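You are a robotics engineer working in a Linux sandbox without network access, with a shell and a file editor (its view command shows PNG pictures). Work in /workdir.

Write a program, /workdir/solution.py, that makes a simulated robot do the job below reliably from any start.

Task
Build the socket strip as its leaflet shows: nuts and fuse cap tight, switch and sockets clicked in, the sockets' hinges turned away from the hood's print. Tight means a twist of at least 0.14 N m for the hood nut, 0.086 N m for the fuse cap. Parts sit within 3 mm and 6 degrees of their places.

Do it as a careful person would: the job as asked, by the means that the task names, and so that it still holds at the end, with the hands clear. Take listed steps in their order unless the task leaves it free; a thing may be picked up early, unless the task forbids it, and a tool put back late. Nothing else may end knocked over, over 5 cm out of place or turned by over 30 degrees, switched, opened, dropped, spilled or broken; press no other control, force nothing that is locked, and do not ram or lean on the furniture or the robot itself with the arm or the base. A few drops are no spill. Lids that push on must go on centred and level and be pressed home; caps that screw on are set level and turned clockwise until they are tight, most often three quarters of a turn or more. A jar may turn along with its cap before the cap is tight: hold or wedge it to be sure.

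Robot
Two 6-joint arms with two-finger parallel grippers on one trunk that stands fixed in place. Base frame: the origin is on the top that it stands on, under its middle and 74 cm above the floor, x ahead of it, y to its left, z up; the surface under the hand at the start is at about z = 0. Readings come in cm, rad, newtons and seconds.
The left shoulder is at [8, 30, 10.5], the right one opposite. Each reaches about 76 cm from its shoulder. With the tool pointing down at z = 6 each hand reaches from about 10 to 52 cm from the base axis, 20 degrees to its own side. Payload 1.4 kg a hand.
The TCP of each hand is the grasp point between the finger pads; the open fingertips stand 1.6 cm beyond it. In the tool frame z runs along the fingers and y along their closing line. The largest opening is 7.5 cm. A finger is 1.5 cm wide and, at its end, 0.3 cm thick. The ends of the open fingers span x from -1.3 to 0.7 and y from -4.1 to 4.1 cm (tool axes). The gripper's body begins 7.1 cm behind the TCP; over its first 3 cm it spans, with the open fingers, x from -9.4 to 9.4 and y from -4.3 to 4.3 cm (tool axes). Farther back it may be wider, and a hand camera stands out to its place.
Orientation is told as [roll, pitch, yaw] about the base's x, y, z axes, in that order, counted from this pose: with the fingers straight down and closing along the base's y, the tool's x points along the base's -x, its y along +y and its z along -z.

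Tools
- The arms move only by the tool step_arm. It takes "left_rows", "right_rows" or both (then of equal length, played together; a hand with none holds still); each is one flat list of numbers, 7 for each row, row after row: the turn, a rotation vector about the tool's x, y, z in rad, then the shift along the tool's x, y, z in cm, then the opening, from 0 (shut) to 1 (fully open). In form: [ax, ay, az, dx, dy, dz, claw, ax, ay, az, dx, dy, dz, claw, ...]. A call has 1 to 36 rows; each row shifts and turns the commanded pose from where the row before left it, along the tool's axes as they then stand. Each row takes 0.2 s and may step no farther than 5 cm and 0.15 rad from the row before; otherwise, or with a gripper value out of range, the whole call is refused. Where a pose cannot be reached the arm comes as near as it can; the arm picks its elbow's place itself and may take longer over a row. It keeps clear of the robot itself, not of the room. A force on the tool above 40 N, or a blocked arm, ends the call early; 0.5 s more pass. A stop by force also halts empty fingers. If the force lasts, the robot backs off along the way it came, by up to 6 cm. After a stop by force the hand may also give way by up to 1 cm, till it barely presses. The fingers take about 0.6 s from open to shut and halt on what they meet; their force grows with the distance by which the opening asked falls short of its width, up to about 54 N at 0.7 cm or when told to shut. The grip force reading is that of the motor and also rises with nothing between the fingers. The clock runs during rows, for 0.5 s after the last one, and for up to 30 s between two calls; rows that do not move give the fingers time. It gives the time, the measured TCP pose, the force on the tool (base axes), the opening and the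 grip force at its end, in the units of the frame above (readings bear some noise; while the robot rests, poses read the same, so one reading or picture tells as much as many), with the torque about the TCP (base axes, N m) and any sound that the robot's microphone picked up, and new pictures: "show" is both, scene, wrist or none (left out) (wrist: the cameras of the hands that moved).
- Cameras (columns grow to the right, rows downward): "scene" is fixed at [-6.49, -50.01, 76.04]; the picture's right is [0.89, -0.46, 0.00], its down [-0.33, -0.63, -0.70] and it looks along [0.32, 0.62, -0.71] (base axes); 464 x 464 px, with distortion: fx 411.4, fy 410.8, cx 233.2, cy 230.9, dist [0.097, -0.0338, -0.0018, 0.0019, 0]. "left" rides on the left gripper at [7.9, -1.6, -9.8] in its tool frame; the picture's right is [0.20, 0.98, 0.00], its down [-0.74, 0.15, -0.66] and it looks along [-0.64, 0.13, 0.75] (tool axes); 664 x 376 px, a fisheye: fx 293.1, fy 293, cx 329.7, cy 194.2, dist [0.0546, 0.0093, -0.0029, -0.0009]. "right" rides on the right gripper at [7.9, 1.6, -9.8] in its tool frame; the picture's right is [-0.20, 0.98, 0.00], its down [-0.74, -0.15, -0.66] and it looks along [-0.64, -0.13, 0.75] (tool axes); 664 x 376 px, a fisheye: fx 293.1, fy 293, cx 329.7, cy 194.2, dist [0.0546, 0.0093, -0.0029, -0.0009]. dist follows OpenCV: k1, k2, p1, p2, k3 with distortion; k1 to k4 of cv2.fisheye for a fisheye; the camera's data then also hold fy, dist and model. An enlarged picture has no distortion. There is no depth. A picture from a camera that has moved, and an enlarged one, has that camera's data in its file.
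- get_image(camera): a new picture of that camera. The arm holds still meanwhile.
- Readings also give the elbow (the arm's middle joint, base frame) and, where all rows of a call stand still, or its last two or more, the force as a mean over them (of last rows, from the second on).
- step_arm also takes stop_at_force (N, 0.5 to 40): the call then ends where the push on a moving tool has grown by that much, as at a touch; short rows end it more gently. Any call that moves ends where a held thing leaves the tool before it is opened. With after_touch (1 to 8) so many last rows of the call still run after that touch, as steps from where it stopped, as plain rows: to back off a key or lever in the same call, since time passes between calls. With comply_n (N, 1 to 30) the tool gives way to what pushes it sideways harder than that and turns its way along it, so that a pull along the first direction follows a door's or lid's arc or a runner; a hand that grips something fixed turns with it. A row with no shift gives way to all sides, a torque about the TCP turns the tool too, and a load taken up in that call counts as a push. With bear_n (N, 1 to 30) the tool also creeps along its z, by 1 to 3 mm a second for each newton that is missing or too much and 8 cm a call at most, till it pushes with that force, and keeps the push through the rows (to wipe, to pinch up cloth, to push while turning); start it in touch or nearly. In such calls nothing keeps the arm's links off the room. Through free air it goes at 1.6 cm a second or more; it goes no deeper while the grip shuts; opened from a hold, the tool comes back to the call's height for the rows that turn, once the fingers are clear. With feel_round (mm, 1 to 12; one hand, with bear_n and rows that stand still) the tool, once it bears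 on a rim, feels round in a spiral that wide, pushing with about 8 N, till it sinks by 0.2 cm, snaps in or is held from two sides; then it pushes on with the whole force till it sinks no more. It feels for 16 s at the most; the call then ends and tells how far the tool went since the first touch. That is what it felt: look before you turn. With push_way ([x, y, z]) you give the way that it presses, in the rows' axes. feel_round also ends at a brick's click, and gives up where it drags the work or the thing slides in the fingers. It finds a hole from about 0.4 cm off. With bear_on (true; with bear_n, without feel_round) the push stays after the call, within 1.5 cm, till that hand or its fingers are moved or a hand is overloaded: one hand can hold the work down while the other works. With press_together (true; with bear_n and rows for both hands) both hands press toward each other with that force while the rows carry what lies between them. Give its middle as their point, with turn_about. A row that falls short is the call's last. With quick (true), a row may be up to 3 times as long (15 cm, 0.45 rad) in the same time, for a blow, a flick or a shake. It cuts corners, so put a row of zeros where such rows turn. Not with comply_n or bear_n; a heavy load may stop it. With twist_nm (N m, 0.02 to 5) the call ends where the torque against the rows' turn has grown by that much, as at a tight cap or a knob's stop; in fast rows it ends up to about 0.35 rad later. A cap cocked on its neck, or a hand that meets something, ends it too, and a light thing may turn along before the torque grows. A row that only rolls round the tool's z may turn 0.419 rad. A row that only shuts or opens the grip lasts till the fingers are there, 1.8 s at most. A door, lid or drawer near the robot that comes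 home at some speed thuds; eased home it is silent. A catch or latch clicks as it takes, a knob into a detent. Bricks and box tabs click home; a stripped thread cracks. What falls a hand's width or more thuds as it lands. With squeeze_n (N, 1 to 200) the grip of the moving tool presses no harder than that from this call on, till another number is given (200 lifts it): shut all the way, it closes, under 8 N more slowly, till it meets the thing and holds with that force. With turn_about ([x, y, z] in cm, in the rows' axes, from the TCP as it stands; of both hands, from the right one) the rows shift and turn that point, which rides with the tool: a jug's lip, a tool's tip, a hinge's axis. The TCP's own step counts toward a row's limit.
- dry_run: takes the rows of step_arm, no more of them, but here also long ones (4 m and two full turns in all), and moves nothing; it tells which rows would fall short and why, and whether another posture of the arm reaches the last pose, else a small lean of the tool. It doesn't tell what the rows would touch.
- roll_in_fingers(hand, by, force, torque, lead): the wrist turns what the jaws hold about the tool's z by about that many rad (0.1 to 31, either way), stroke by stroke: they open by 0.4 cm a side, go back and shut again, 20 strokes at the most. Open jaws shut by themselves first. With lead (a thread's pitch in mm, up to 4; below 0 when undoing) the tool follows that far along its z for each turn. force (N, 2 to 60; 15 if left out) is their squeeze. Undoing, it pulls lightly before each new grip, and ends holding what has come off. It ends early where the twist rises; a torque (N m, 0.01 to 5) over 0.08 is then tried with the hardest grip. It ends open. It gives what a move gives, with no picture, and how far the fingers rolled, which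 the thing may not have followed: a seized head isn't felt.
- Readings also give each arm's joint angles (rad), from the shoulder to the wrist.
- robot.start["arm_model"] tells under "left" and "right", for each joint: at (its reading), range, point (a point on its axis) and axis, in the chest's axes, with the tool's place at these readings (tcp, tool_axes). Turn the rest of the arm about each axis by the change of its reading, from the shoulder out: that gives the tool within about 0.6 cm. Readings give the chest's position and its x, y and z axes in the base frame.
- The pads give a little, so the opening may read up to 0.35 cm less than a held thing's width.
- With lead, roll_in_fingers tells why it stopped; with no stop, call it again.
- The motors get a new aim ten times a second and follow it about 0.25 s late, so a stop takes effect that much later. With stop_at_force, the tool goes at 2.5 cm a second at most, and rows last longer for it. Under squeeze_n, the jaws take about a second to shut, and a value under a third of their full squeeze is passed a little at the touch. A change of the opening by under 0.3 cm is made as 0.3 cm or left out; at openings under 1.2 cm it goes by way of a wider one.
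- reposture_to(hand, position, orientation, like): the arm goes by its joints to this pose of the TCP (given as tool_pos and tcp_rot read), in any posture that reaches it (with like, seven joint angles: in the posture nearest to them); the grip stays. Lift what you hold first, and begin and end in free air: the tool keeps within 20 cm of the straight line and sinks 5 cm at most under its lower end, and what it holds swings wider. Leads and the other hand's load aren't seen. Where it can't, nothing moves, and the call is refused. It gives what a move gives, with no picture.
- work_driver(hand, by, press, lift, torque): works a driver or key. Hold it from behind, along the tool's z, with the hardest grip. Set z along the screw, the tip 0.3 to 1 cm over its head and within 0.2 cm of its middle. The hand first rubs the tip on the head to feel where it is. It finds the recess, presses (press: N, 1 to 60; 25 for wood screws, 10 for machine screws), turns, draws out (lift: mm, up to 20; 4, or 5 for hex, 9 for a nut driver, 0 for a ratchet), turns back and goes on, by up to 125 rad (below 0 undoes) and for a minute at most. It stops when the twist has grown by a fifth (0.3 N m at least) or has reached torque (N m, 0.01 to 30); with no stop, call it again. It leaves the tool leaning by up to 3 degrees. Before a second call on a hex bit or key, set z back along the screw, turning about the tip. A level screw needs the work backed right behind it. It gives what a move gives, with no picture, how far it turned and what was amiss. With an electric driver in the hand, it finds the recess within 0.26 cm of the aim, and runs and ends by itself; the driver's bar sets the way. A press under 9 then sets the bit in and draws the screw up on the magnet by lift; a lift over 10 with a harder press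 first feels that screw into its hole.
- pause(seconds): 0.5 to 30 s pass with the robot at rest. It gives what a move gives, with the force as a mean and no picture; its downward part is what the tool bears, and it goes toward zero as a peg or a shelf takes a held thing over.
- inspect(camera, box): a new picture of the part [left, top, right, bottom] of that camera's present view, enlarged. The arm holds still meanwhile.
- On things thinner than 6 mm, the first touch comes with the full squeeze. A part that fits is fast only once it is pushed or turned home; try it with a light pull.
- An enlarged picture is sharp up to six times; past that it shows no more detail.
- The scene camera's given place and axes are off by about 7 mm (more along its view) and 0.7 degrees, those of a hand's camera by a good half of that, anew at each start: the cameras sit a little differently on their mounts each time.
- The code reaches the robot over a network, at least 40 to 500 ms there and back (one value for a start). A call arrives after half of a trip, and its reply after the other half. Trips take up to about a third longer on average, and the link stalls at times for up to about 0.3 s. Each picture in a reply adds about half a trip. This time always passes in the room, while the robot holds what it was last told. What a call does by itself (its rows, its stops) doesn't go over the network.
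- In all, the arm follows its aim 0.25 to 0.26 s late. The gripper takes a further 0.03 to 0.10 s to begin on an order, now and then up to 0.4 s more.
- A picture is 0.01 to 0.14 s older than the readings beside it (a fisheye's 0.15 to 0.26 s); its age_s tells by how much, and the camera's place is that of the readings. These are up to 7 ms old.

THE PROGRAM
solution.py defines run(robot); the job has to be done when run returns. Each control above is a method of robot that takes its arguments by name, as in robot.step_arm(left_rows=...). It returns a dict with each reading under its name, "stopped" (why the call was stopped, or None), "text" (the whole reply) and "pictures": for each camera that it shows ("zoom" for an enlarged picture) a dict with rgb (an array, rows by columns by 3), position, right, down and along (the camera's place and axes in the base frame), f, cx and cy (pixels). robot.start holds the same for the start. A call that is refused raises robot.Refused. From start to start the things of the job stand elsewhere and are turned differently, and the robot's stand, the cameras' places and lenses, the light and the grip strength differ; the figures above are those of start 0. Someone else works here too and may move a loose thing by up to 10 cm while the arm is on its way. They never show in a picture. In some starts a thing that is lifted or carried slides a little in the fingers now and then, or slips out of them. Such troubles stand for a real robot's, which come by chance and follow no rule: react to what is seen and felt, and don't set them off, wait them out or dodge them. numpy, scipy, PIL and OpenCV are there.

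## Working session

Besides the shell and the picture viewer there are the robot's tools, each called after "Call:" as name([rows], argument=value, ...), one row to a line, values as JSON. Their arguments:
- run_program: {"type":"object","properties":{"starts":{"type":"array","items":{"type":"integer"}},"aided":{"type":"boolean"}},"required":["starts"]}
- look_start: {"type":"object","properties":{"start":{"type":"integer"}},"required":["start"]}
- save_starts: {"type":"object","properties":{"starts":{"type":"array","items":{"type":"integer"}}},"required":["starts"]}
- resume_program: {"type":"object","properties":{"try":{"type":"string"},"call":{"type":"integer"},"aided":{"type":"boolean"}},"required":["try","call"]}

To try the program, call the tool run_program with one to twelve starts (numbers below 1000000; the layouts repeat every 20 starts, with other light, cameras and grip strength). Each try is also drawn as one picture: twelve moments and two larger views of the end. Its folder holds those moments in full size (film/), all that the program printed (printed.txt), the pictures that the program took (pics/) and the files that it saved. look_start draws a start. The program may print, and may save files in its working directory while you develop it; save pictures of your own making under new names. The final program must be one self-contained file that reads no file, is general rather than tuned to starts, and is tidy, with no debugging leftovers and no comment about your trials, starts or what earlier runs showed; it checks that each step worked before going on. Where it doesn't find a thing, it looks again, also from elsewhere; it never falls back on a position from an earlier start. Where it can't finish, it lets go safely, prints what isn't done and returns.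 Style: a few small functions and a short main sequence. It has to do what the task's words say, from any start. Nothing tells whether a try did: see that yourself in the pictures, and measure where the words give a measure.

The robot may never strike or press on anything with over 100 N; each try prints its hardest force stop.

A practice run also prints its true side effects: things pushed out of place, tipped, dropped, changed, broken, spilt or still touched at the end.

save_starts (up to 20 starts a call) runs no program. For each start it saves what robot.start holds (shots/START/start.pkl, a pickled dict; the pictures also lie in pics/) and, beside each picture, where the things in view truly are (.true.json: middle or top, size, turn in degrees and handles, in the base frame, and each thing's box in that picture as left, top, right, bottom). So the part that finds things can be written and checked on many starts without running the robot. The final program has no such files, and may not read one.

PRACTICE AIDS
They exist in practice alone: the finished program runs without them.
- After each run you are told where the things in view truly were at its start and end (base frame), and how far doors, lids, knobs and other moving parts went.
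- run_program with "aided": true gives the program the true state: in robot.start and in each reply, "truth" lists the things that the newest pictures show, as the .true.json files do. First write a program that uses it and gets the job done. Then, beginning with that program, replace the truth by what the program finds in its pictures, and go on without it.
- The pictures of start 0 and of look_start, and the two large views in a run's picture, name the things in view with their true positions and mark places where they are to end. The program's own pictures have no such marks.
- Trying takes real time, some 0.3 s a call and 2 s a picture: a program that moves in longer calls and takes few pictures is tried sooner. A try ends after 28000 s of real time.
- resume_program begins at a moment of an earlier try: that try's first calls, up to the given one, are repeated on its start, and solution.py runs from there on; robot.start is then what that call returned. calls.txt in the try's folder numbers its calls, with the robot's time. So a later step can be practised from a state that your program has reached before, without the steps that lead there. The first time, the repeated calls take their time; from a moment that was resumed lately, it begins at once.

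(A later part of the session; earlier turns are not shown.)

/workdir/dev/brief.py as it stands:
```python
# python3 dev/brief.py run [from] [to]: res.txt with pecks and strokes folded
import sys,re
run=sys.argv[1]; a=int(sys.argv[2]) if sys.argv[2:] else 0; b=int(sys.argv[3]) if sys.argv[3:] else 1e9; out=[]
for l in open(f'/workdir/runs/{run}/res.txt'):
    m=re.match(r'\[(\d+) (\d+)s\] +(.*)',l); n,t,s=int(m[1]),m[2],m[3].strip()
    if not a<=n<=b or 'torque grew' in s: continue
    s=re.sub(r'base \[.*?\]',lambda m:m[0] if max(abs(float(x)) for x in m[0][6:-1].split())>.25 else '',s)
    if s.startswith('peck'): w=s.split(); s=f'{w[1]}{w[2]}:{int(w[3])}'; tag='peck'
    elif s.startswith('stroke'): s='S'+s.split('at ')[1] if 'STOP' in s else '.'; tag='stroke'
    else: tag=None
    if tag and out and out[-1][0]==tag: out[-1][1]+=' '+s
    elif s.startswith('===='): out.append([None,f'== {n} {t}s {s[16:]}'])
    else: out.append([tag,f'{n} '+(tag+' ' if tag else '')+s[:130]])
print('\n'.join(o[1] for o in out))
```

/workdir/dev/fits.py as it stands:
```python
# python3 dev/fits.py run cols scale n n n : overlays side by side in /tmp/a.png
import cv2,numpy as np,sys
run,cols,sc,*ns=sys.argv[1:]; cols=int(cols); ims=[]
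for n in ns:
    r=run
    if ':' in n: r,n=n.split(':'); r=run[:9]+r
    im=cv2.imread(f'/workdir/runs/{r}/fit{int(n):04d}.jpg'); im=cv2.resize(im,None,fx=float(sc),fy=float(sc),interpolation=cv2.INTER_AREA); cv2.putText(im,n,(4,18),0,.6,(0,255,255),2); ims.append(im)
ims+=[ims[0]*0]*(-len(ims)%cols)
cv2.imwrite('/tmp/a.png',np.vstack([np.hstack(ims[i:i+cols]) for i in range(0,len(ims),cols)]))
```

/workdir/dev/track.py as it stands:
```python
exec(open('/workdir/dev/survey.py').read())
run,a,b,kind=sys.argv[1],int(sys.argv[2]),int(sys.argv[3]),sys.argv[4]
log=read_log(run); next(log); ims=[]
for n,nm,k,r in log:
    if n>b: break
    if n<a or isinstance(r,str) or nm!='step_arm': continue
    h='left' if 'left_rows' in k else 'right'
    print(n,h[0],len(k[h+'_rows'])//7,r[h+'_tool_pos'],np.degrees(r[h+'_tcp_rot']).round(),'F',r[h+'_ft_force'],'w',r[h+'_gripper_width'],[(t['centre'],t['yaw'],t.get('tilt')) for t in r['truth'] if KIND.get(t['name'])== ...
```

```bash
cd /workdir && python3 dev/brief.py 049_start353 | sed -n '/== .* nut/,/== .* fuse/p' | cut -c1-250; python3 dev/brief.py 049_start358 | grep -B4 -A8 "missed their" | cut -c1-200; grep -c "ELSEWHERE" runs/049_start*/res.txt | cut -c15-; grep -h "   !" runs/049_start*/res.txt | grep -v snap | cut -c1-200
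```

```text
== 223 502s nut
226 pick nut (52.1 25.6 0.0|0) left cost 2.3 yaw 0 tilt 20 lean 0 to (45.0 25.2 0.0|-60)
231 grip off (+29 +4 -21|+0.1 -0.2 -0.1) w 2.05
239 pick nut (44.9 25.3 0.0|-60) left cost 0.7 yaw 320 tilt 0 lean 0 to (31.4 44.1 5.8|164)
244 grip off (+9 -4 -21|-0.2 -0.5 +0.2) w 2.0
247 sight (-4 +38 +225|+0.5 +1.2 -0.6)  w 2.0
248 peck +0+1:93 -4+3:38
250 sight (+8 -8 +36|-0.7 +1.0 +0.3)  w 2.0
254 seating (+3 -5 +41|+0.5 +0.7 +0.2) 
260 stroke . . . .
279 seating (-5 +8 +16|-0.4 -0.2 +0.1) 
285 stroke . . . .
304 seating (-3 +7 -6|-0.6 -0.1 +0.0) 
310 stroke . S173
319 seating (-7 +3 -14|-0.4 -0.4 +0.2) 
327 stroke S16
== 328 805s nut
336 pick nut (15.0 30.9 0.0|4) left cost 20.1 yaw 60 tilt -30 lean -8 to (21.0 31.0 0.0|-150)
345 grip off (-4 -9 -6|-0.2 +0.3 +0.0) w 2.11
346 ! left hand out of reach, approached as far as the arm can: row 10 (row 10: the arm would meet the robot's body; short by 0.1 cm a
348 FAILURE the arm was stopped on its way
348 SEARCH strip
351 place strip (32.6 30.8 0.0|-84)
353 sight (+333 +531 -130|+13.1 -8.1 +0.1)  w 2.11
354 peck +232+354:-204
355 sight (+229 +423 -203|+8.9 -6.6 +1.2) base [-0.3  0.1] w 2.11
355 FAILURE the nut has gone down beside its seat
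357 SEARCH strip
360 place strip (32.3 31.1 0.0|-86)
372 pick nut (17.3 3.1 0.0|-32) left cost 0.7 yaw 40 tilt 0 lean 0 to (33.4 17.1 5.8|24)
378 grip off (+6 +9 +9|+0.5 -0.4 -0.1) w 2.02
380 sight (+9 +9 +256|+0.7 -0.4 -0.8)  w 2.02
381 peck +6-13:145
382 sight (+8 -10 +145|-0.3 -0.6 -0.2)  w 2.02
382 touch (-3 -24 +170|-0.3 -0.6 -0.2)
383 peck -4-1:102 -2-3:49
385 sight (+10 +15 +22|+0.1 -0.7 -0.4)  w 2.02
389 seating (+2 +5 +36|-0.2 -0.0 +0.2) 
395 stroke . . . .
417 seating (-7 -2 +19|+0.0 -1.2 +0.0) 
424 stroke . . . .
446 seating (-7 -3 -5|+0.0 -1.0 +0.0) 
453 stroke . S101
463 seating (+4 -3 -13|+0.2 +0.9 -0.2) 
471 stroke S2
== 472 1161s fuse
== 605 1397s socket
609 pick socket (26.4 -16.6 0.0|-31) right cost 0.5 yaw 90 tilt 0 lean 0 to (21.0 -12.5 0.0|-60)
614 grip off (-0 -10 -2|-0.3 +0.2 +0.4) w 4.91
623 pick socket (20.9 -12.4 0.0|-60) left cost 1.2 yaw 90 tilt 0 lean 0 to (31.0 12.9 3.1|-88)
629 FAILURE the left fingers missed their grip
631 SEARCH strip
634 place strip (31.1 11.6 0.0|-87)
638 pick socket (20.8 -12.3 0.0|-60) left cost 1.2 yaw 90 tilt 0 lean 0 to (31.0 13.0 3.1|-87)
644 grip off (-3 -3 -2|-1.0 +0.5 -0.0) w 4.31
646 sight (-13 -15 +278|+0.6 +0.7 +0.5)  w 4.31
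647 peck +10+3:128
648 sight (+11 +6 +130|+1.0 -0.6 -0.1)  w 4.31
648 touch (+11 +4 +133|+1.0 -0.6 -0.1)
343/res.txt:0
346/res.txt:0
348/res.txt:2
349/res.txt:1
350/res.txt:1
352/res.txt:5
353/res.txt:0
354/res.txt:0
355/res.txt:0
356/res.txt:2
357/res.txt:0
358/res.txt:0
[310 741s]    ! stopped in row 28 (left hand): the torque grew by the amount asked; the commanded pose is now the measured one
[319 756s]    ! stopped in row 4 (left hand): the torque grew by the amount asked; the commanded pose is now the measured one
[408 1020s]    ! stopped in row 4 (left hand): the torque grew by the amount asked; the commanded pose is now the measured one
[417 1035s]    ! stopped in row 8 (left hand): the torque grew by the amount asked; the commanded pose is now the measured one
[492 1231s]    ! stopped in row 28 (left hand): the torque grew by the amount asked; the commanded pose is now the measured one
[501 1247s]    ! stopped in row 6 (left hand): the torque grew by the amount asked; the commanded pose is now the measured one
[337 902s]    ! stopped in row 19 (left hand): the torque grew by the amount asked; the commanded pose is now the measured one
[346 917s]    ! stopped in row 7 (left hand): the torque grew by the amount asked; the commanded pose is now the measured one
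[436 1212s]    ! stopped in row 31 (right hand): the torque grew by the amount asked; the commanded pose is now the measured one
[445 1229s]    ! stopped in row 4 (right hand): the torque grew by the amount asked; the commanded pose is now the measured one
[528 1464s]    ! stopped in row 4 (left hand): the torque grew by the amount asked; the commanded pose is now the measured one
[537 1482s]    ! stopped in row 9 (left hand): the torque grew by the amount asked; the commanded pose is now the measured one
[170 344s]    ! left hand out of reach, approached as far as the arm can: row 2 (row 2: the arm would meet the robot's body; short by 0.5 cm and 0.0 rad)
[173 347s]    ! left hand out of reach, approached as far as the arm can: row 2 (row 2: the arm would meet the robot's body; short by 0.3 cm and 0.035 rad)
[176 350s]    ! left hand out of reach, approached as far as the arm can: row 1 (row 1: the arm would meet the robot's body; short by 0.5 cm and 0.0 rad)
[356 828s]    ! stopped in row 25 (left hand): the torque grew by the amount asked; the commanded pose is now the measured one
[365 842s]    ! stopped in row 4 (left hand): the torque grew by the amount asked; the commanded pose is now the measured one
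[452 1118s]    ! stopped in row 26 (left hand): the torque grew by the amount asked; the commanded pose is now the measured one
[461 1132s]    ! stopped in row 4 (left hand): the torque grew by the amount asked; the commanded pose is now the measured one
[548 1358s]    ! stopped in row 4 (left hand): the torque grew by the amount asked; the commanded pose is now the measured one
[557 1374s]    ! stopped in row 8 (left hand): the torque grew by the amount asked; the commanded pose is now the measured one
[299 745s]    ! stopped in row 29 (left hand): the torque grew by the amount asked; the commanded pose is now the measured one
[308 760s]    ! stopped in row 4 (left hand): the torque grew by the amount asked; the commanded pose is now the measured one
[294 649s]    ! stopped in row 29 (left hand): the torque grew by the amount asked; the commanded pose is now the measured one
[303 662s]    ! stopped in row 4 (left hand): the torque grew by the amount asked; the commanded pose is now the measured one
[389 925s]    ! stopped in row 27 (right hand): the torque grew by the amount asked; the commanded pose is now the measured one
[398 939s]    ! stopped in row 5 (right hand): the torque grew by the amount asked; the commanded pose is now the measured one
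[492 1161s]    ! stopped in row 28 (left hand): the torque grew by the amount asked; the commanded pose is now the measured one
[501 1177s]    ! stopped in row 7 (left hand): the torque grew by the amount asked; the commanded pose is now the measured one
[332 748s]    ! stopped in row 25 (left hand): the torque grew by the amount asked; the commanded pose is now the measured one
[341 761s]    ! stopped in row 6 (left hand): the torque grew by the amount asked; the commanded pose is now the measured one
[454 1064s]    ! stopped in row 16 (left hand): the torque grew by the amount asked; the commanded pose is now the measured one
[463 1077s]    ! stopped in row 6 (left hand): the torque grew by the amount asked; the commanded pose is now the measured one
[546 1284s]    ! stopped in row 26 (left hand): the torque grew by the amount asked; the commanded pose is now the measured one
[555 1299s]    ! stopped in row 8 (left hand): the torque grew by the amount asked; the commanded pose is now the measured one
[314 781s]    ! stopped in row 27 (left hand): the torque grew by the amount asked; the commanded pose is now the measured one
[323 798s]    ! stopped in row 8 (left hand): the torque grew by the amount asked; the commanded pose is now the measured one
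[346 836s]    ! left hand out of reach, approached as far as the arm can: row 10 (row 10: the arm would meet the robot's body; short by 0.1 cm and 0.052 rad)
[458 1141s]    ! stopped in row 16 (left hand): the torque grew by the amount asked; the commanded pose is now the measured one
[467 1154s]    ! stopped in row 4 (left hand): the torque grew by the amount asked; the commanded pose is now the measured one
[550 1372s]    ! stopped in row 26 (left hand): the torque grew by the amount asked; the commanded pose is now the measured one
[559 1388s]    ! stopped in row 5 (left hand): the torque grew by the amount asked; the commanded pose is now the measured one
[296 636s]    ! stopped in row 29 (left hand): the torque grew by the amount asked; the commanded pose is now the measured one
[305 649s]    ! stopped in row 4 (left hand): the torque grew by the amount asked; the commanded pose is now the measured one
[411 931s]    ! stopped in row 7 (right hand): the torque grew by the amount asked; the commanded pose is now the measured one
[420 942s]    ! stopped in row 4 (right hand): the torque grew by the amount asked; the commanded pose is now the measured one
[499 1140s]    ! stopped in row 4 (left hand): the torque grew by the amount asked; the commanded pose is now the measured one
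[508 1156s]    ! stopped in row 14 (left hand): the torque grew by the amount asked; the commanded pose is now the measured one
[517 1167s]    ! stopped in row 4 (left hand): the torque grew by the amount asked; the commanded pose is now the measured one
[316 746s]    ! stopped in row 16 (left hand): the torque grew by the amount asked; the commanded pose is now the measured one
[325 757s]    ! stopped in row 4 (left hand): the torque grew by the amount asked; the commanded pose is now the measured one
[410 999s]    ! stopped in row 29 (left hand): the torque grew by the amount asked; the commanded pose is now the measured one
[419 1015s]    ! stopped in row 4 (left hand): the torque grew by the amount asked; the commanded pose is now the measured one
[499 1218s]    ! stopped in row 31 (left hand): the torque grew by the amount asked; the commanded pose is now the measured one
[508 1233s]    ! stopped in row 4 (left hand): the torque grew by the amount asked; the commanded pose is now the measured one
[318 765s]    ! stopped in row 26 (left hand): the torque grew by the amount asked; the commanded pose is now the measured one
[327 780s]    ! stopped in row 4 (left hand): the torque grew by the amount asked; the commanded pose is now the measured one
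[413 1037s]    ! stopped in row 26 (right hand): the torque grew by the amount asked; the commanded pose is now the measured one
[422 1052s]    ! stopped in row 4 (right hand): the torque grew by the amount asked; the commanded pose is now the measured one
[526 1311s]    ! stopped in row 26 (left hand): the torque grew by the amount asked; the commanded pose is now the measured one
[535 1326s]    ! stopped in row 4 (left hand): the torque grew by the amount asked; the commanded pose is now the measured one
[281 776s]    ! stopped in row 16 (left hand): the torque grew by the amount asked; the commanded pose is now the measured one
[290 791s]    ! stopped in row 5 (left hand): the torque grew by the amount asked; the commanded pose is now the measured one
[373 1076s]    ! stopped in row 24 (left hand): the torque grew by the amount asked; the commanded pose is now the measured one
[382 1094s]    ! stopped in row 4 (left hand): the torque grew by the amount asked; the commanded pose is now the measured one
[461 1322s]    ! stopped in row 27 (left hand): the torque grew by the amount asked; the commanded pose is now the measured one
[470 1342s]    ! stopped in row 7 (left hand): the torque grew by the amount asked; the commanded pose is now the measured one
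[354 771s]    ! stopped in row 16 (left hand): the torque grew by the amount asked; the commanded pose is now the measured one
[363 783s]    ! stopped in row 4 (left hand): the torque grew by the amount asked; the commanded pose is now the measured one
[447 1029s]    ! stopped in row 25 (right hand): the torque grew by the amount asked; the commanded pose is now the measured one
[456 1043s]    ! stopped in row 4 (right hand): the torque grew by the amount asked; the commanded pose is now the measured one
[547 1285s]    ! stopped in row 28 (left hand): the torque grew by the amount asked; the commanded pose is now the measured one
[556 1299s]    ! stopped in row 4 (left hand): the torque grew by the amount asked; the commanded pose is now the measured one
```

```bash
cd /workdir && sed -n '/^\[61[3-9]\]/,/^\[644\]/p' runs/049_start348/trace.txt | grep -E "fit|RES" | cut -c1-150; python3 dev/fits.py 049_start348 2 0.9 619 620 636 639 642 643
```

```text
[613]   fit strip q=0.27 n=255 d=[-0.04  0.28 -0.15] [ 2.9 -0.1  0.1]
[613]   fit strip q=0.31 n=253 d=[-0.04  0.02 -0.16] [-0.1 -0.   0.1]
[613]   fit socket q=0.41 n=566 d=[-0.02  0.03 -0.01] [ 0.8  0.2 -0.1]
[613] RES   sight (-0 -15 +295|-0.1 +0.4 -0.6) base [0. 0.] w 4.31
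[614] RES     peck +5 +3 +52 F2
[615] RES     peck +2 +2 +9 F3
[616]   fit strip q=0.27 n=258 d=[-0.01  0.02 -0.1 ] [-0.2 -0.1 -0.2]
[616]   fit strip q=0.26 n=259 d=[-0.01  0.03 -0.11] [-0.1 -0.  -0.1]
[616]   fit socket q=0.38 n=464 d=[ 0.    0.02 -0.02] [ 0.3 -0.   0. ]
[616] RES   sight (+3 +5 +7|+0.6 +0.3 +0.3) base [0. 0.] w 4.31
[620]   fit strip q=0.33 n=258 d=[-0.24  0.31 -0.45] [1.1 0.2 0.3]
[620]   fit strip q=0.27 n=260 d=[ 0.01 -0.05 -0.02] [-0.1 -0.   0.1]
[620]   fit socket q=0.43 n=545 d=[ 0.27 -0.22  0.38] [-0.2 -0.1  0. ]
[620]   fit socket q=0.43 n=551 d=[ 0.27 -0.23 -0.12] [-0.2 -0.1  0.1]
[620] RES   seating (+27 -23 +48|-0.2 -0.1 +0.1) base [0.1 0.2]
[624] RES   press 37 snaps 2
[625] RES ==== CHECKPOINT socket
[628]   fit socket q=0.67 n=671 d=[0.22 0.12 0.45] [ 0.2 -1.3 -0.8]
[628]   fit socket q=0.67 n=671 d=[0.22 0.12 0.45] [ 0.2 -1.3 -0.8]
[628]   fit socket q=0.64 n=667 d=[0.18 0.13 0.44] [ 0.2 -0.5 -0.6]
[628] RES pick socket (12.4 7.7 0.0|-141) left cost 0.8 yaw 90 tilt 0 lean 0 to (33.6 25.6 3.1|-84)
[634]   fit socket q=0.64 n=597 d=[ 0.   -0.09  0.35] [ 0.6  0.1 -0.8]
[634] RES    grip off (+0 -13 +35|+0.6 +0.1 -0.8) w 4.31
[636]   fit strip q=0.30 n=222 d=[ 0.24  0.14 -0.36] [2.3 0.3 0. ]
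[636]   fit strip q=0.28 n=219 d=[ 0.24 -0.15 -0.15] [-0.1 -0.  -0.1]
[636]   fit socket q=0.52 n=528 d=[-0.    0.11 -0.07] [ 1.2 -0.   0.1]
[636] RES   sight (-30 +13 +314|+1.1 +0.5 +0.5) base [-0.1 -0.2] w 4.31
[637] RES     peck -2 +9 +59 F0
[638] RES     peck -5 +0 +9 F0
[639]   fit strip q=0.21 n=219 d=[ 0.    0.34 -0.43] [0.6 0.4 0.1]
[639]   fit strip q=0.17 n=221 d=[ 0.07  0.35 -0.51] [ 0.1 -0.   0.2]
[639]   fit socket q=0.49 n=482 d=[-0.   -0.05  0.04] [-0.9  0.1 -0.1]
[639] RES   sight (-9 -36 +52|-1.6 -0.3 -0.0) base [ 0.2 -0.1] w 4.31
[643]   fit strip q=0.22 n=233 d=[-0.07  0.01 -0.26] [ 1.   0.  -0.3]
[643]   fit strip q=0.26 n=233 d=[ 5.48 -0.02 -0.31] [ 0.  -0.  -0.2]
[643]   fit socket q=0.05 n=354 d=[0.07 0.01 0.19] [1.5 1.  0.4]
[643]   fit socket q=0.04 n=311 d=[-0.04  0.11  0.01] [ 0.  -0.8  2.7]
[643] RES FAILURE the socket is not to be seen at its seat
[643] RES SEARCH strip[ WARN:0@0.008] global loadsave.cpp:275 findDecoder imread_('/workdir/runs/049_start348/fit0619.jpg'): can't open/read file: check file path/integrity
Traceback (most recent call last):
  File "/workdir/dev/fits.py", line 7, in <module>
    im=cv2.imread(f'/workdir/runs/{r}/fit{int(n):04d}.jpg'); im=cv2.resize(im,None,fx=float(sc),fy=float(sc),interpolation=cv2.INTER_AREA); cv2.putText(im,n,(4,18),0,.6,(0,255,255),2); ims.append(im)
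                                                                ~~~~~~~~~~^^^^^^^^^^^^^^^^^^^^^^^^^^^^^^^^^^^^^^^^^^^^^^^^^^^^^^^^^^^^^^^^
cv2.error: OpenCV(4.12.0) /io/opencv/modules/imgproc/src/resize.cpp:4208: error: (-215:Assertion failed) !ssize.empty() in function 'resize'
```

View /tmp/a.png

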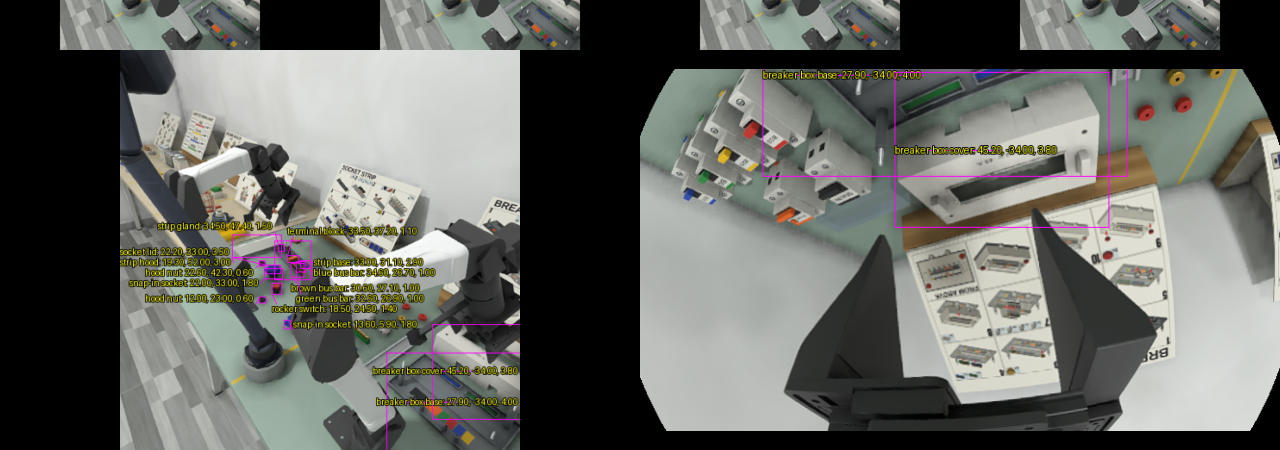

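```bash
cd /workdir && python3 dev/fits.py 049_start348 2 0.9 613 620 636 639 643
```

```text
(no output)
```

View /tmp/a.png

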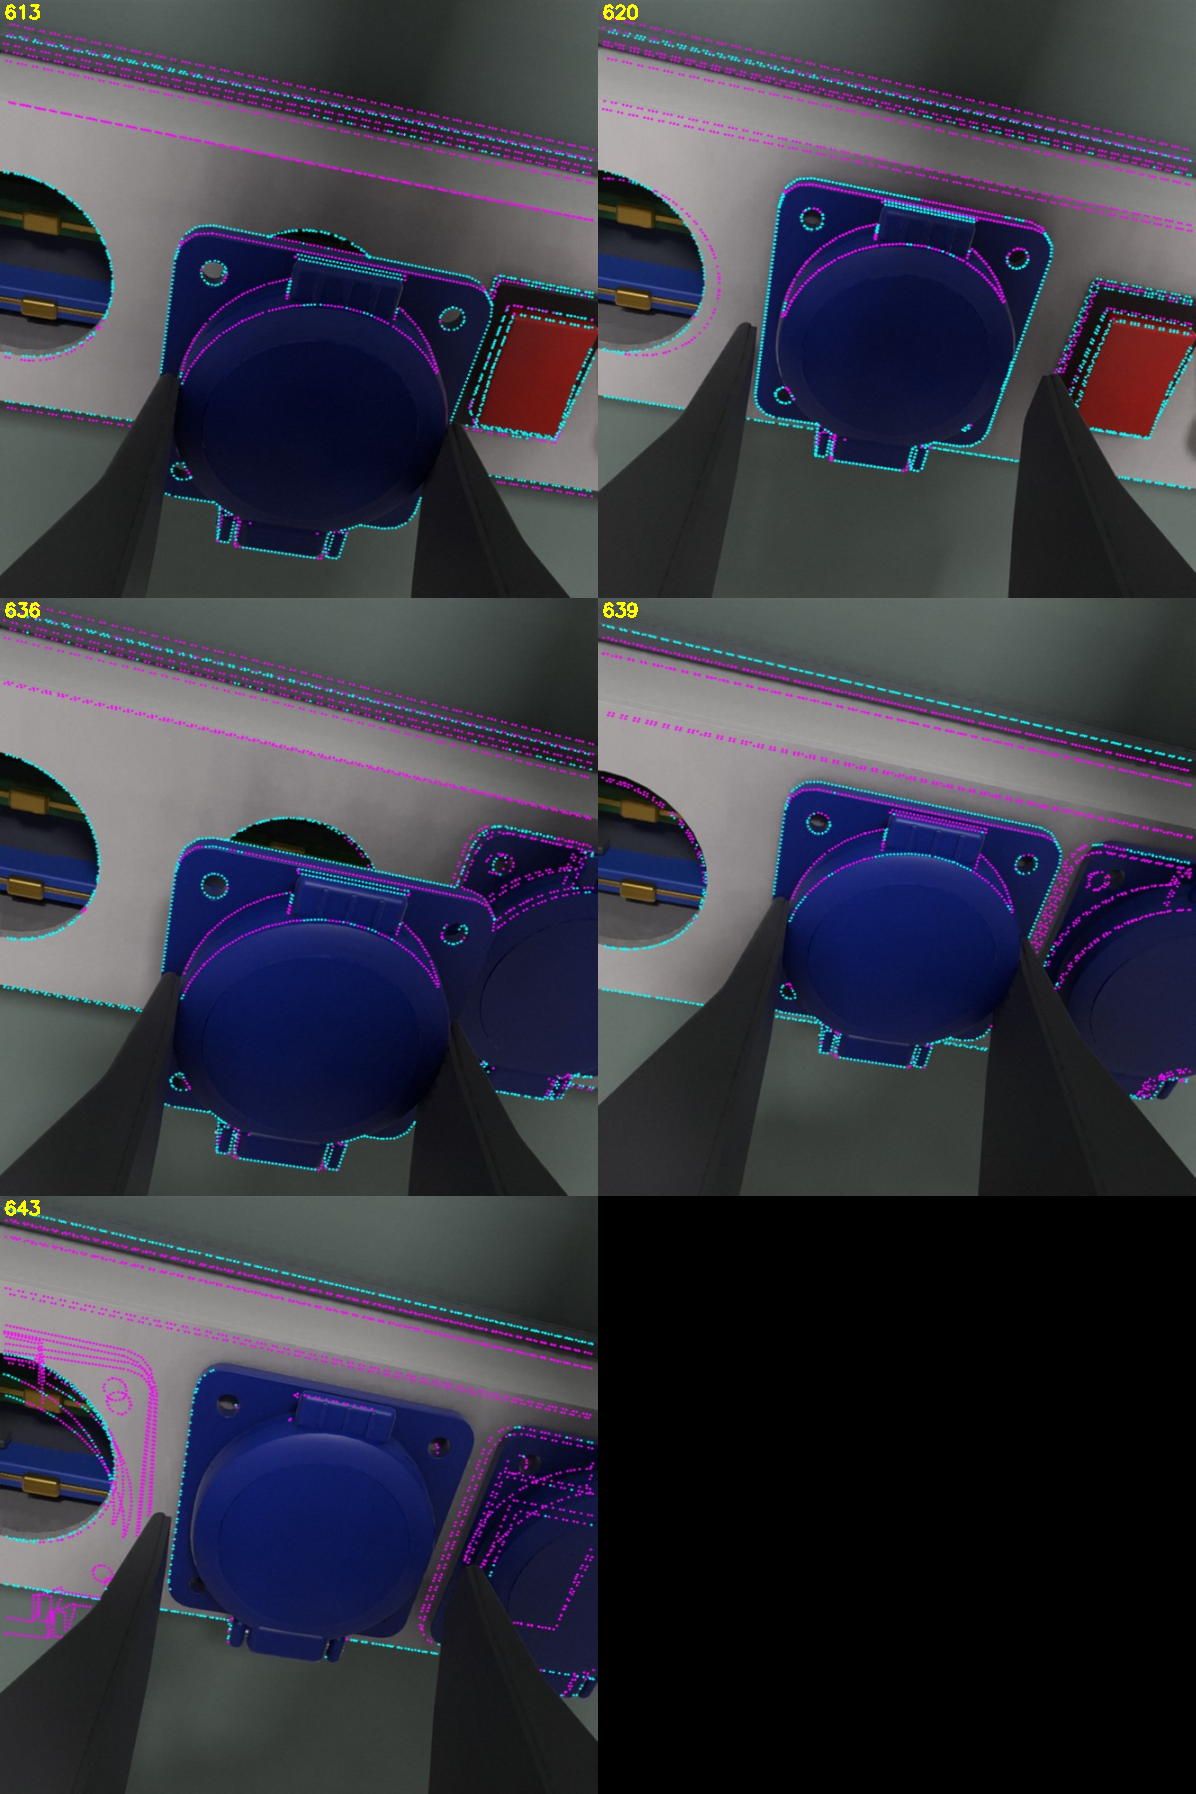

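```bash
cd /workdir && sed -n '/^\[345\]/,/^\[356\]/p' runs/049_start353/trace.txt | cut -c1-330; echo; sed -n '/^\[316\]/,/^\[333\]/p' runs/049_start349/trace.txt | cut -c1-200; python3 dev/track.py 049_start349 316 342 nut | cut -c1-200 | head -30; python3 dev/fits.py 049_start349 3 0.6 316 324 332 337 348 357
```

```text
[345]   fit nut q=0.54 n=176 d=[ 0.01 -0.02 -0.02] [-0.2  0.3  0. ]
[345] RES    grip off (-4 -9 -6|-0.2 +0.3 +0.0) w 2.11
[346] step_arm {'left_rows': 28} t 835.6 [15.34, 32.09, 8.97] F [1.8, 1.1, -0.4] w 2.11 left hand out of reach, approached as far as the arm can: row 10 (row 10: the arm would meet the robot's body; short by 0.1 cm and 0.052 rad)
[346] RES    ! left hand out of reach, approached as far as the arm can: row 10 (row 10: the arm would meet the robot's body; short by 0.1 cm and 0.052 rad)
[347] reposture_to {'hand': 'right'} t 836.7 [27.15, -34.95, 20.7] F [-0.1, 0.3, 0.5] w 7.51 
[348] reposture_to {'hand': 'left'} t 837.7 [15.33, 32.08, 8.96] F [0.2, -0.2, -0.3] w 2.11 
[348] RES FAILURE the arm was stopped on its way
[348] RES SEARCH strip
[349] dry_run {'left_rows': 7} t None None F None w None every row is in reach
[350] step_arm {'left_rows': 9} t 840.8 [32.02, 31.19, 16.33] F [-3.2, -1.0, -2.4] w 2.11 
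[351]   spot strip q=0.59 n=377 (32.9 30.9 -0.2|-84)
[351] RES place strip (32.6 30.8 0.0|-84)
[352] step_arm {'left_rows': 10} t 845.9 [39.4, 13.61, 4.99] F [-6.1, 3.0, -1.5] w 2.11 
[353]   fit strip q=0.72 n=255 d=[-0.05 -0.01 -0.02] [-0.2 -0.9 -0.2]
[353]   fit strip q=0.65 n=254 d=[-0.14  0.02  0.08] [-0.  -0.  -0.3]
[353]   fit nut q=0.62 n=90 d=[-0. -0. -0.] [-0.1  0.1  0. ]
[353] RES   sight (+333 +531 -130|+13.1 -8.1 +0.1) base [-0.1  0.1] w 2.11
[354] step_arm {'left_rows': 13} t 850.9 [37.66, 14.4, 4.15] F [-1.2, 0.6, 0.2] w 2.11 
[354] RES     peck +232 +354 -204 F0
[355]   fit strip q=0.70 n=270 d=[-0.08 -0.33  0.11] [-0.2  0.  -1.3]
[355]   fit strip q=0.70 n=271 d=[-0.08 -0.32  0.11] [-0.   0.  -1.3]
[355]   fit nut q=0.51 n=73 d=[-0.01  0.01 -0.01] [-0.  0. -0.]
[355] RES   sight (+229 +423 -203|+8.9 -6.6 +1.2) base [-0.3  0.1] w 2.11
[355] RES FAILURE the nut has gone down beside its seat
[356] step_arm {'left_rows': 4} t 854.2 [38.14, 14.18, 4.47] F [-6.0, 3.1, -2.1] w 2.11 

[316]   fit nut q=0.55 n=195 d=[-0.4   0.05  0.21] [-0.6  0.3  1.7]
[316]   spot nut q=0.54 n=195 (11.9 23.2 0.2|4)
[316]   fit nut q=0.55 n=195 d=[-0.4   0.05  0.21] [-0.6  0.3  1.7]
[316]   fit nut q=0.56 n=194 d=[-0.4   0.06  0.21] [-0.   0.1  1.3]
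[316] RES pick nut (12.1 23.2 0.0|2) left cost 11.2 yaw 20 tilt -20 lean -8 to (19.0 16.5 0.0|-140)
[317] step_arm {'left_rows': 1} t 778.4 [12.5, 23.12, 2.1] F [2.1, -2.1, 1.0] w 3.65 
[318] step_arm {'left_rows': 9} t 781.0 [12.47, 23.14, 2.06] F [-0.4, 0.4, 1.6] w 3.65 
[319] step_arm {'left_rows': 1} t 782.0 [12.46, 23.12, 2.07] F [-0.3, -0.1, 0.2] w 3.65 
[320] step_arm {'left_rows': 1, 'squeeze_n': 45} t 783.4 [12.47, 23.14, 2.08] F [0.1, -0.9, -0.1] w 2.13 
[321] step_arm {'left_rows': 10} t 786.2 [14.42, 21.9, 9.23] F [-1.9, 0.3, -1.3] w 2.13 
[322] reposture_to {'hand': 'left'} t 787.3 [14.41, 21.89, 9.22] F [-0.3, 0.9, -0.4] w 2.13 
[323] step_arm {'left_rows': 6} t 789.3 [14.35, 21.96, 9.33] F [-0.6, -0.3, -1.3] w 2.13 
[324]   fit nut q=0.34 n=177 d=[0.04 0.04 0.26] [-0.2  0.1 -0.1]
[324]   fit nut q=0.43 n=158 d=[0.08 0.05 0.55] [ 9.9 -6.1 -2.1]
[324] RES    grip off (+10 +9 +30|+9.9 -6.1 -2.1) w 2.13
[325] step_arm {'left_rows': 28} t 796.3 [18.92, 15.5, 4.2] F [0.2, 0.2, 14.7] w 2.13 
[326] step_arm {'left_rows': 15} t 800.1 [19.11, 15.39, 4.11] F [-1.1, 0.1, 18.8] w 2.13 
[327] step_arm {'left_rows': 1} t 801.1 [19.21, 15.53, 4.43] F [0.3, -1.0, 1.2] w 2.13 
[328] step_arm {'left_rows': 1} t 802.3 [19.22, 15.5, 4.4] F [1.0, -0.2, 1.9] w 2.94 
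[329] step_arm {'left_rows': 7} t 804.5 [19.18, 15.61, 5.87] F [-0.5, 0.3, -1.8] w 2.94 
[330] dry_run {'left_rows': 16} t None None F None w None every row is in reach
[331] step_arm {'left_rows': 17} t 809.2 [19.42, 16.11, 3.79] F [-0.8, 0.0, 1.7] w 3.54 
[332]   fit nut q=0.01 n=125 d=[-0.82  1.89  0.37] [ 0.2 -0.  -0.1]
[332]   spot nut q=0.42 n=124 (23.5 17.9 -0.4|2)
[332] RES SEARCH nut
[333] step_arm {'left_rows': 20} t 814.5 [27.01, 35.13, 20.71] F [1.1, -1.3, -2.3] w 3.54 
317 l 1 [12.5, 23.12, 2.1] [ 9. 19. 22.] F [2.1, -2.1, 1.0] w 3.65 [([33.8, 43.2, 4.7], 154.0, 0), ([12.0, 23.0, 0.6], 19.0, 0)]
318 l 9 [12.47, 23.14, 2.06] [ 9. 19. 22.] F [-0.4, 0.4, 1.6] w 3.65 [([33.8, 43.2, 4.7], 154.0, 0), ([12.0, 23.0, 0.6], 19.0, 0)]
319 l 1 [12.46, 23.12, 2.07] [ 9. 19. 22.] F [-0.3, -0.1, 0.2] w 3.65 [([33.8, 43.2, 4.7], 154.0, 0), ([12.0, 23.0, 0.6], 19.0, 0)]
320 l 1 [12.47, 23.14, 2.08] [ 8. 19. 22.] F [0.1, -0.9, -0.1] w 2.13 [([33.8, 43.2, 4.7], 154.0, 0), ([12.0, 23.0, 0.9], 20.0, 22)]
321 l 10 [14.42, 21.9, 9.23] [ 9. 19. 22.] F [-1.9, 0.3, -1.3] w 2.13 [([33.8, 43.2, 4.7], 154.0, 0), ([13.9, 21.8, 8.0], 20.0, 22)]
323 l 6 [14.35, 21.96, 9.33] [ 9. 19. 22.] F [-0.6, -0.3, -1.3] w 2.13 [([33.8, 43.2, 4.7], 154.0, 0), ([13.8, 21.8, 8.1], 20.0, 22)]
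325 l 28 [18.92, 15.5, 4.2] [   4.   30. -119.] F [0.2, 0.2, 14.7] w 2.13 [([33.8, 43.2, 4.7], 154.0, 0), ([19.5, 16.6, 2.9], -119.0, 21)]
326 l 15 [19.11, 15.39, 4.11] [   5.   30. -119.] F [-1.1, 0.1, 18.8] w 2.13 [([33.8, 43.2, 4.7], 154.0, 0), ([19.7, 16.5, 2.9], -119.0, 22)]
327 l 1 [19.21, 15.53, 4.43] [   5.   30. -119.] F [0.3, -1.0, 1.2] w 2.13 [([33.8, 43.2, 4.7], 154.0, 0), ([19.8, 16.6, 3.0], -119.0, 22)]
328 l 1 [19.22, 15.5, 4.4] [   5.   30. -119.] F [1.0, -0.2, 1.9] w 2.94 [([33.8, 43.2, 4.7], 154.0, 0), ([23.3, 18.2, 0.6], -29.0, 180)]
329 l 7 [19.18, 15.61, 5.87] [   5.   30. -119.] F [-0.5, 0.3, -1.8] w 2.94 [([33.8, 43.2, 4.7], 154.0, 0), ([23.3, 18.2, 0.6], -29.0, 180)]
331 l 17 [19.42, 16.11, 3.79] [  2.   0. -80.] F [-0.8, 0.0, 1.7] w 3.54 [([33.8, 43.2, 4.7], 154.0, 0), ([23.3, 18.2, 0.6], -29.0, 180)]
333 l 20 [27.01, 35.13, 20.71] [  2. -30.  13.] F [1.1, -1.3, -2.3] w 3.54 [([33.8, 43.2, 4.7], 154.0, 0), ([23.3, 18.2, 0.6], -29.0, 180)]
335 r 33 [15.4, 14.21, 14.58] [  -1.   14. -162.] F [-0.1, -6.0, -3.6] w 7.51 [([33.8, 43.2, 4.7], 154.0, 0), ([23.3, 18.2, 0.6], -29.0, 180)]
338 r 33 [27.11, -34.87, 20.85] [  1. -29. -14.] F [1.3, 0.7, 2.3] w 7.51 [([33.8, 43.2, 4.7], 154.0, 0), ([23.3, 18.2, 0.6], -29.0, 180)]
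340 l 20 [23.62, 18.46, 3.82] [  1.   0. -72.] F [0.4, 0.5, 2.0] w 3.54 [([33.8, 43.2, 4.7], 154.0, 0), ([23.3, 18.2, 0.6], -29.0, 180)]
```

View /tmp/a.png

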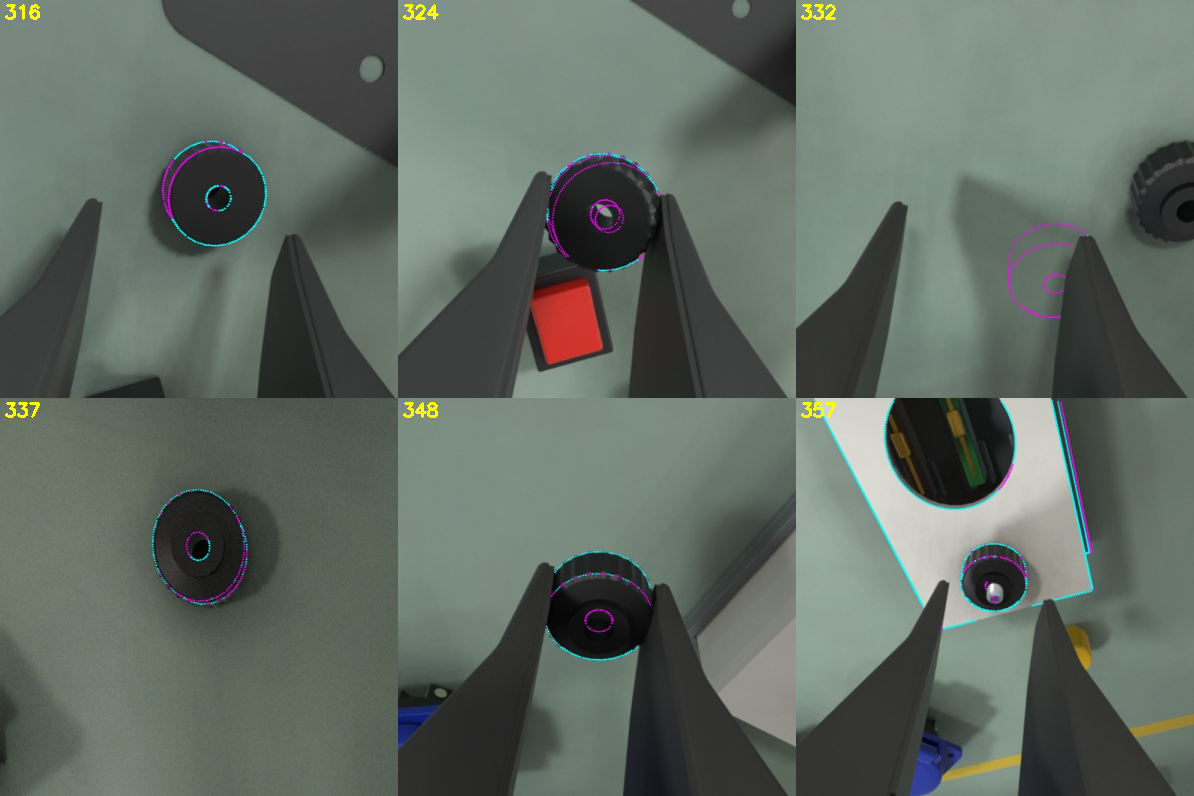

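```bash
cd /workdir && sed -n '/^\[623\]/,/^\[630\]/p' runs/049_start358/trace.txt | cut -c1-170; python3 dev/track.py 049_start358 623 630 socket | cut -c1-220;  sed -n '/^\[637\]/,/^\[644\]/p' runs/048_start320/trace.txt | cut -c1-170; python3 dev/track.py 048_start320 637 644 socket | cut -c1-220; grep -l "out of reach" runs/049_start*/res.txt; python3 dev/brief.py 049_start346 140 215 | cut -c1-170
```

```text
[623]   fit socket q=0.63 n=683 d=[-0.11 -0.28  0.28] [-0.8  0.1 -0.2]
[623]   spot socket q=0.63 n=687 (20.8 -12.4 0.3|-60)
[623]   fit socket q=0.63 n=683 d=[-0.11 -0.28  0.28] [-0.8  0.1 -0.2]
[623]   fit socket q=0.63 n=684 d=[-0.11 -0.24  0.25] [-0.3  0.  -0.2]
[623] RES pick socket (20.9 -12.4 0.0|-60) left cost 1.2 yaw 90 tilt 0 lean 0 to (31.0 12.9 3.1|-88)
[624] step_arm {'left_rows': 1} t 1437.9 [20.91, -12.51, 5.43] F [-2.1, 3.7, 0.2] w 5.79 
[625] step_arm {'left_rows': 9} t 1440.4 [21.04, -12.64, 5.12] F [-2.2, 3.2, -1.6] w 5.79 
[626] step_arm {'left_rows': 9} t 1442.9 [20.94, -12.73, 4.77] F [-0.3, 1.1, -0.5] w 5.79 
[627] step_arm {'left_rows': 1} t 1443.7 [20.98, -12.75, 4.77] F [1.6, -1.5, 0.7] w 5.79 
[628] step_arm {'left_rows': 1, 'squeeze_n': 45} t 1444.8 [20.98, -12.68, 4.73] F [-1.5, 1.7, 0.2] w 4.88 
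[629] step_arm {'left_rows': 1} t 1445.9 [20.98, -12.7, 4.73] F [1.3, -1.1, 0.1] w 5.87 
[629] RES FAILURE the left fingers missed their grip
[630] step_arm {'left_rows': 10} t 1448.6 [21.03, -12.65, 7.59] F [-2.1, 3.7, -1.0] w 5.87 
624 l 1 [20.91, -12.51, 5.43] [-1.  0. 30.] F [-2.1, 3.7, 0.2] w 5.79 [([21.2, -12.3, 1.8], -60.0, 0), ([38.8, -13.9, 1.8], 29.0, 0), ([52.1, -14.5, 1.8], -176.0, 0)]
625 l 9 [21.04, -12.64, 5.12] [-1. -0. 30.] F [-2.2, 3.2, -1.6] w 5.79 [([21.2, -12.3, 1.8], -60.0, 0), ([38.8, -13.9, 1.8], 29.0, 0), ([52.1, -14.5, 1.8], -176.0, 0)]
626 l 9 [20.94, -12.73, 4.77] [-1. -0. 30.] F [-0.3, 1.1, -0.5] w 5.79 [([21.2, -12.3, 1.8], -60.0, 0), ([38.8, -13.9, 1.8], 29.0, 0), ([52.1, -14.5, 1.8], -176.0, 0)]
627 l 1 [20.98, -12.75, 4.77] [-1. -0. 30.] F [1.6, -1.5, 0.7] w 5.79 [([21.2, -12.3, 1.8], -60.0, 0), ([38.8, -13.9, 1.8], 29.0, 0), ([52.1, -14.5, 1.8], -176.0, 0)]
628 l 1 [20.98, -12.68, 4.73] [-1. -0. 30.] F [-1.5, 1.7, 0.2] w 4.88 [([21.2, -12.2, 1.9], -60.0, 0), ([38.8, -13.9, 1.8], 29.0, 0), ([52.1, -14.5, 1.8], -176.0, 0)]
629 l 1 [20.98, -12.7, 4.73] [-1. -0. 30.] F [1.3, -1.1, 0.1] w 5.87 [([21.2, -12.2, 1.8], -60.0, 0), ([38.8, -13.9, 1.8], 29.0, 0), ([52.1, -14.5, 1.8], -176.0, 0)]
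630 l 10 [21.03, -12.65, 7.59] [-1. -0. 30.] F [-2.1, 3.7, -1.0] w 5.87 [([21.2, -12.2, 1.8], -60.0, 0), ([38.8, -13.9, 1.8], 29.0, 0), ([52.1, -14.5, 1.8], -176.0, 0)]
[637]   fit socket q=0.53 n=671 d=[-0.08  0.2   0.46] [ 0.8  0.7 -0.8]
[637]   spot socket q=0.53 n=674 (21.3 -16.5 0.5|88)
[637]   fit socket q=0.53 n=671 d=[-0.08  0.2   0.46] [ 0.8  0.7 -0.8]
[637]   fit socket q=0.52 n=673 d=[-0.06  0.16  0.48] [ 0.2  0.2 -0.8]
[637] RES pick socket (21.3 -16.4 0.0|88) left cost 4.0 yaw 90 tilt 0 lean 0 to (32.5 -1.7 3.1|-80)
[638] step_arm {'left_rows': 1} t 1505.1 [21.21, -16.2, 4.97] F [3.6, -9.9, 2.3] w 5.78 
[639] step_arm {'left_rows': 9} t 1507.5 [21.16, -16.22, 4.7] F [-3.3, 8.6, -1.0] w 5.78 
[640] step_arm {'left_rows': 9} t 1509.9 [21.2, -16.37, 4.66] F [1.2, -3.4, 1.0] w 5.78 
[641] step_arm {'left_rows': 1} t 1510.7 [21.2, -16.33, 4.58] F [0.3, -4.5, 0.4] w 5.78 
[642] step_arm {'left_rows': 1, 'squeeze_n': 45} t 1511.7 [21.18, -16.31, 4.56] F [-0.3, 1.3, 0.7] w 4.88 
[643] step_arm {'left_rows': 1} t 1512.7 [21.19, -16.31, 4.57] F [0.0, 1.3, -0.4] w 5.87 
[643] RES FAILURE the left fingers missed their grip
[644] step_arm {'left_rows': 10} t 1515.3 [21.12, -16.22, 7.76] F [-2.4, 8.4, -1.8] w 5.87 
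638 l 1 [21.21, -16.2, 4.97] [  1.  -2. 177.] F [3.6, -9.9, 2.3] w 5.78 [([21.5, -16.2, 1.8], 88.0, 0), ([31.7, 3.9, 3.5], -80.0, 0), ([30.7, 9.4, 3.5], -80.0, 0)]
639 l 9 [21.16, -16.22, 4.7] [  1.  -2. 177.] F [-3.3, 8.6, -1.0] w 5.78 [([21.5, -16.2, 1.8], 88.0, 0), ([31.7, 3.9, 3.5], -80.0, 0), ([30.7, 9.4, 3.5], -80.0, 0)]
640 l 9 [21.2, -16.37, 4.66] [  1.  -2. 177.] F [1.2, -3.4, 1.0] w 5.78 [([21.5, -16.2, 1.8], 88.0, 0), ([31.7, 3.9, 3.5], -80.0, 0), ([30.7, 9.4, 3.5], -80.0, 0)]
641 l 1 [21.2, -16.33, 4.58] [  1.  -2. 177.] F [0.3, -4.5, 0.4] w 5.78 [([21.5, -16.2, 1.8], 88.0, 0), ([31.7, 3.9, 3.5], -80.0, 0), ([30.7, 9.4, 3.5], -80.0, 0)]
642 l 1 [21.18, -16.31, 4.56] [  1.  -2. 177.] F [-0.3, 1.3, 0.7] w 4.88 [([21.5, -16.2, 1.8], 88.0, 0), ([31.7, 3.9, 3.5], -80.0, 0), ([30.7, 9.4, 3.5], -80.0, 0)]
643 l 1 [21.19, -16.31, 4.57] [  1.  -2. 177.] F [0.0, 1.3, -0.4] w 5.87 [([21.5, -16.2, 1.8], 88.0, 0), ([31.7, 3.9, 3.5], -80.0, 0), ([30.7, 9.4, 3.5], -80.0, 0)]
644 l 10 [21.12, -16.22, 7.76] [  1.  -2. 177.] F [-2.4, 8.4, -1.8] w 5.87 [([21.5, -16.2, 1.8], 88.0, 0), ([31.7, 3.9, 3.5], -80.0, 0), ([30.7, 9.4, 3.5], -80.0, 0)]
runs/049_start348/res.txt
runs/049_start353/res.txt
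146 grip off (-20 -1 +10|-0.2 +1.1 -0.4) w 2.64
148 sight (+23 -12 +261|-0.0 -0.2 -0.1)  w 2.64
150 peck -7+22:177
151 sight (-11 +23 +177|+0.7 +0.6 -0.1)  w 2.64
153 peck -8-2:176
154 sight (-8 +18 +178|+0.3 -0.1 +0.2)  w 2.64
156 peck -8+15:100
157 sight (-4 -4 +95|-0.5 -0.3 +0.8)  w 2.64
158 peck -9+1:25 -10+2:9
163 seating (-5 +5 -1|+0.7 -0.4 +0.8) 
== 163 399s block
169 pick block (15.1 35.4 0.0|143) left cost 7.5 yaw 180 tilt -20 lean 8 to (21.0 35.3 0.0|-90)
178 grip off (-2 -6 +0|+0.4 -0.2 +1.5) w 3.76
186 pick block (21.1 35.5 0.0|-90) left cost 0.8 yaw 180 tilt 0 lean 0 to (31.5 17.5 0.8|94)
192 grip off (-6 -3 -18|-0.2 -0.0 +0.2) w 3.7
194 sight (+25 +4 +139|+0.2 +1.4 +0.5)  w 3.7
196 peck +1+8:-16
197 sight (-10 +1 -14|+0.0 -0.4 -0.1)  w 3.7
201 seating (-2 +1 -8|+0.0 -1.0 -0.4) 
== 201 485s hood
204 pick hood (44.0 9.7 0.0|-86) left cost 1.9 yaw 0 tilt 0 lean 0 to (31.7 11.4 2.2|-86)
210 grip off (-7 +0 -18|+0.2 -0.1 +0.2) w 5.96
212 sight (-15 -774 +583|-0.3 +0.8 -0.0)  w 5.96
215 peck +20+6:199
```

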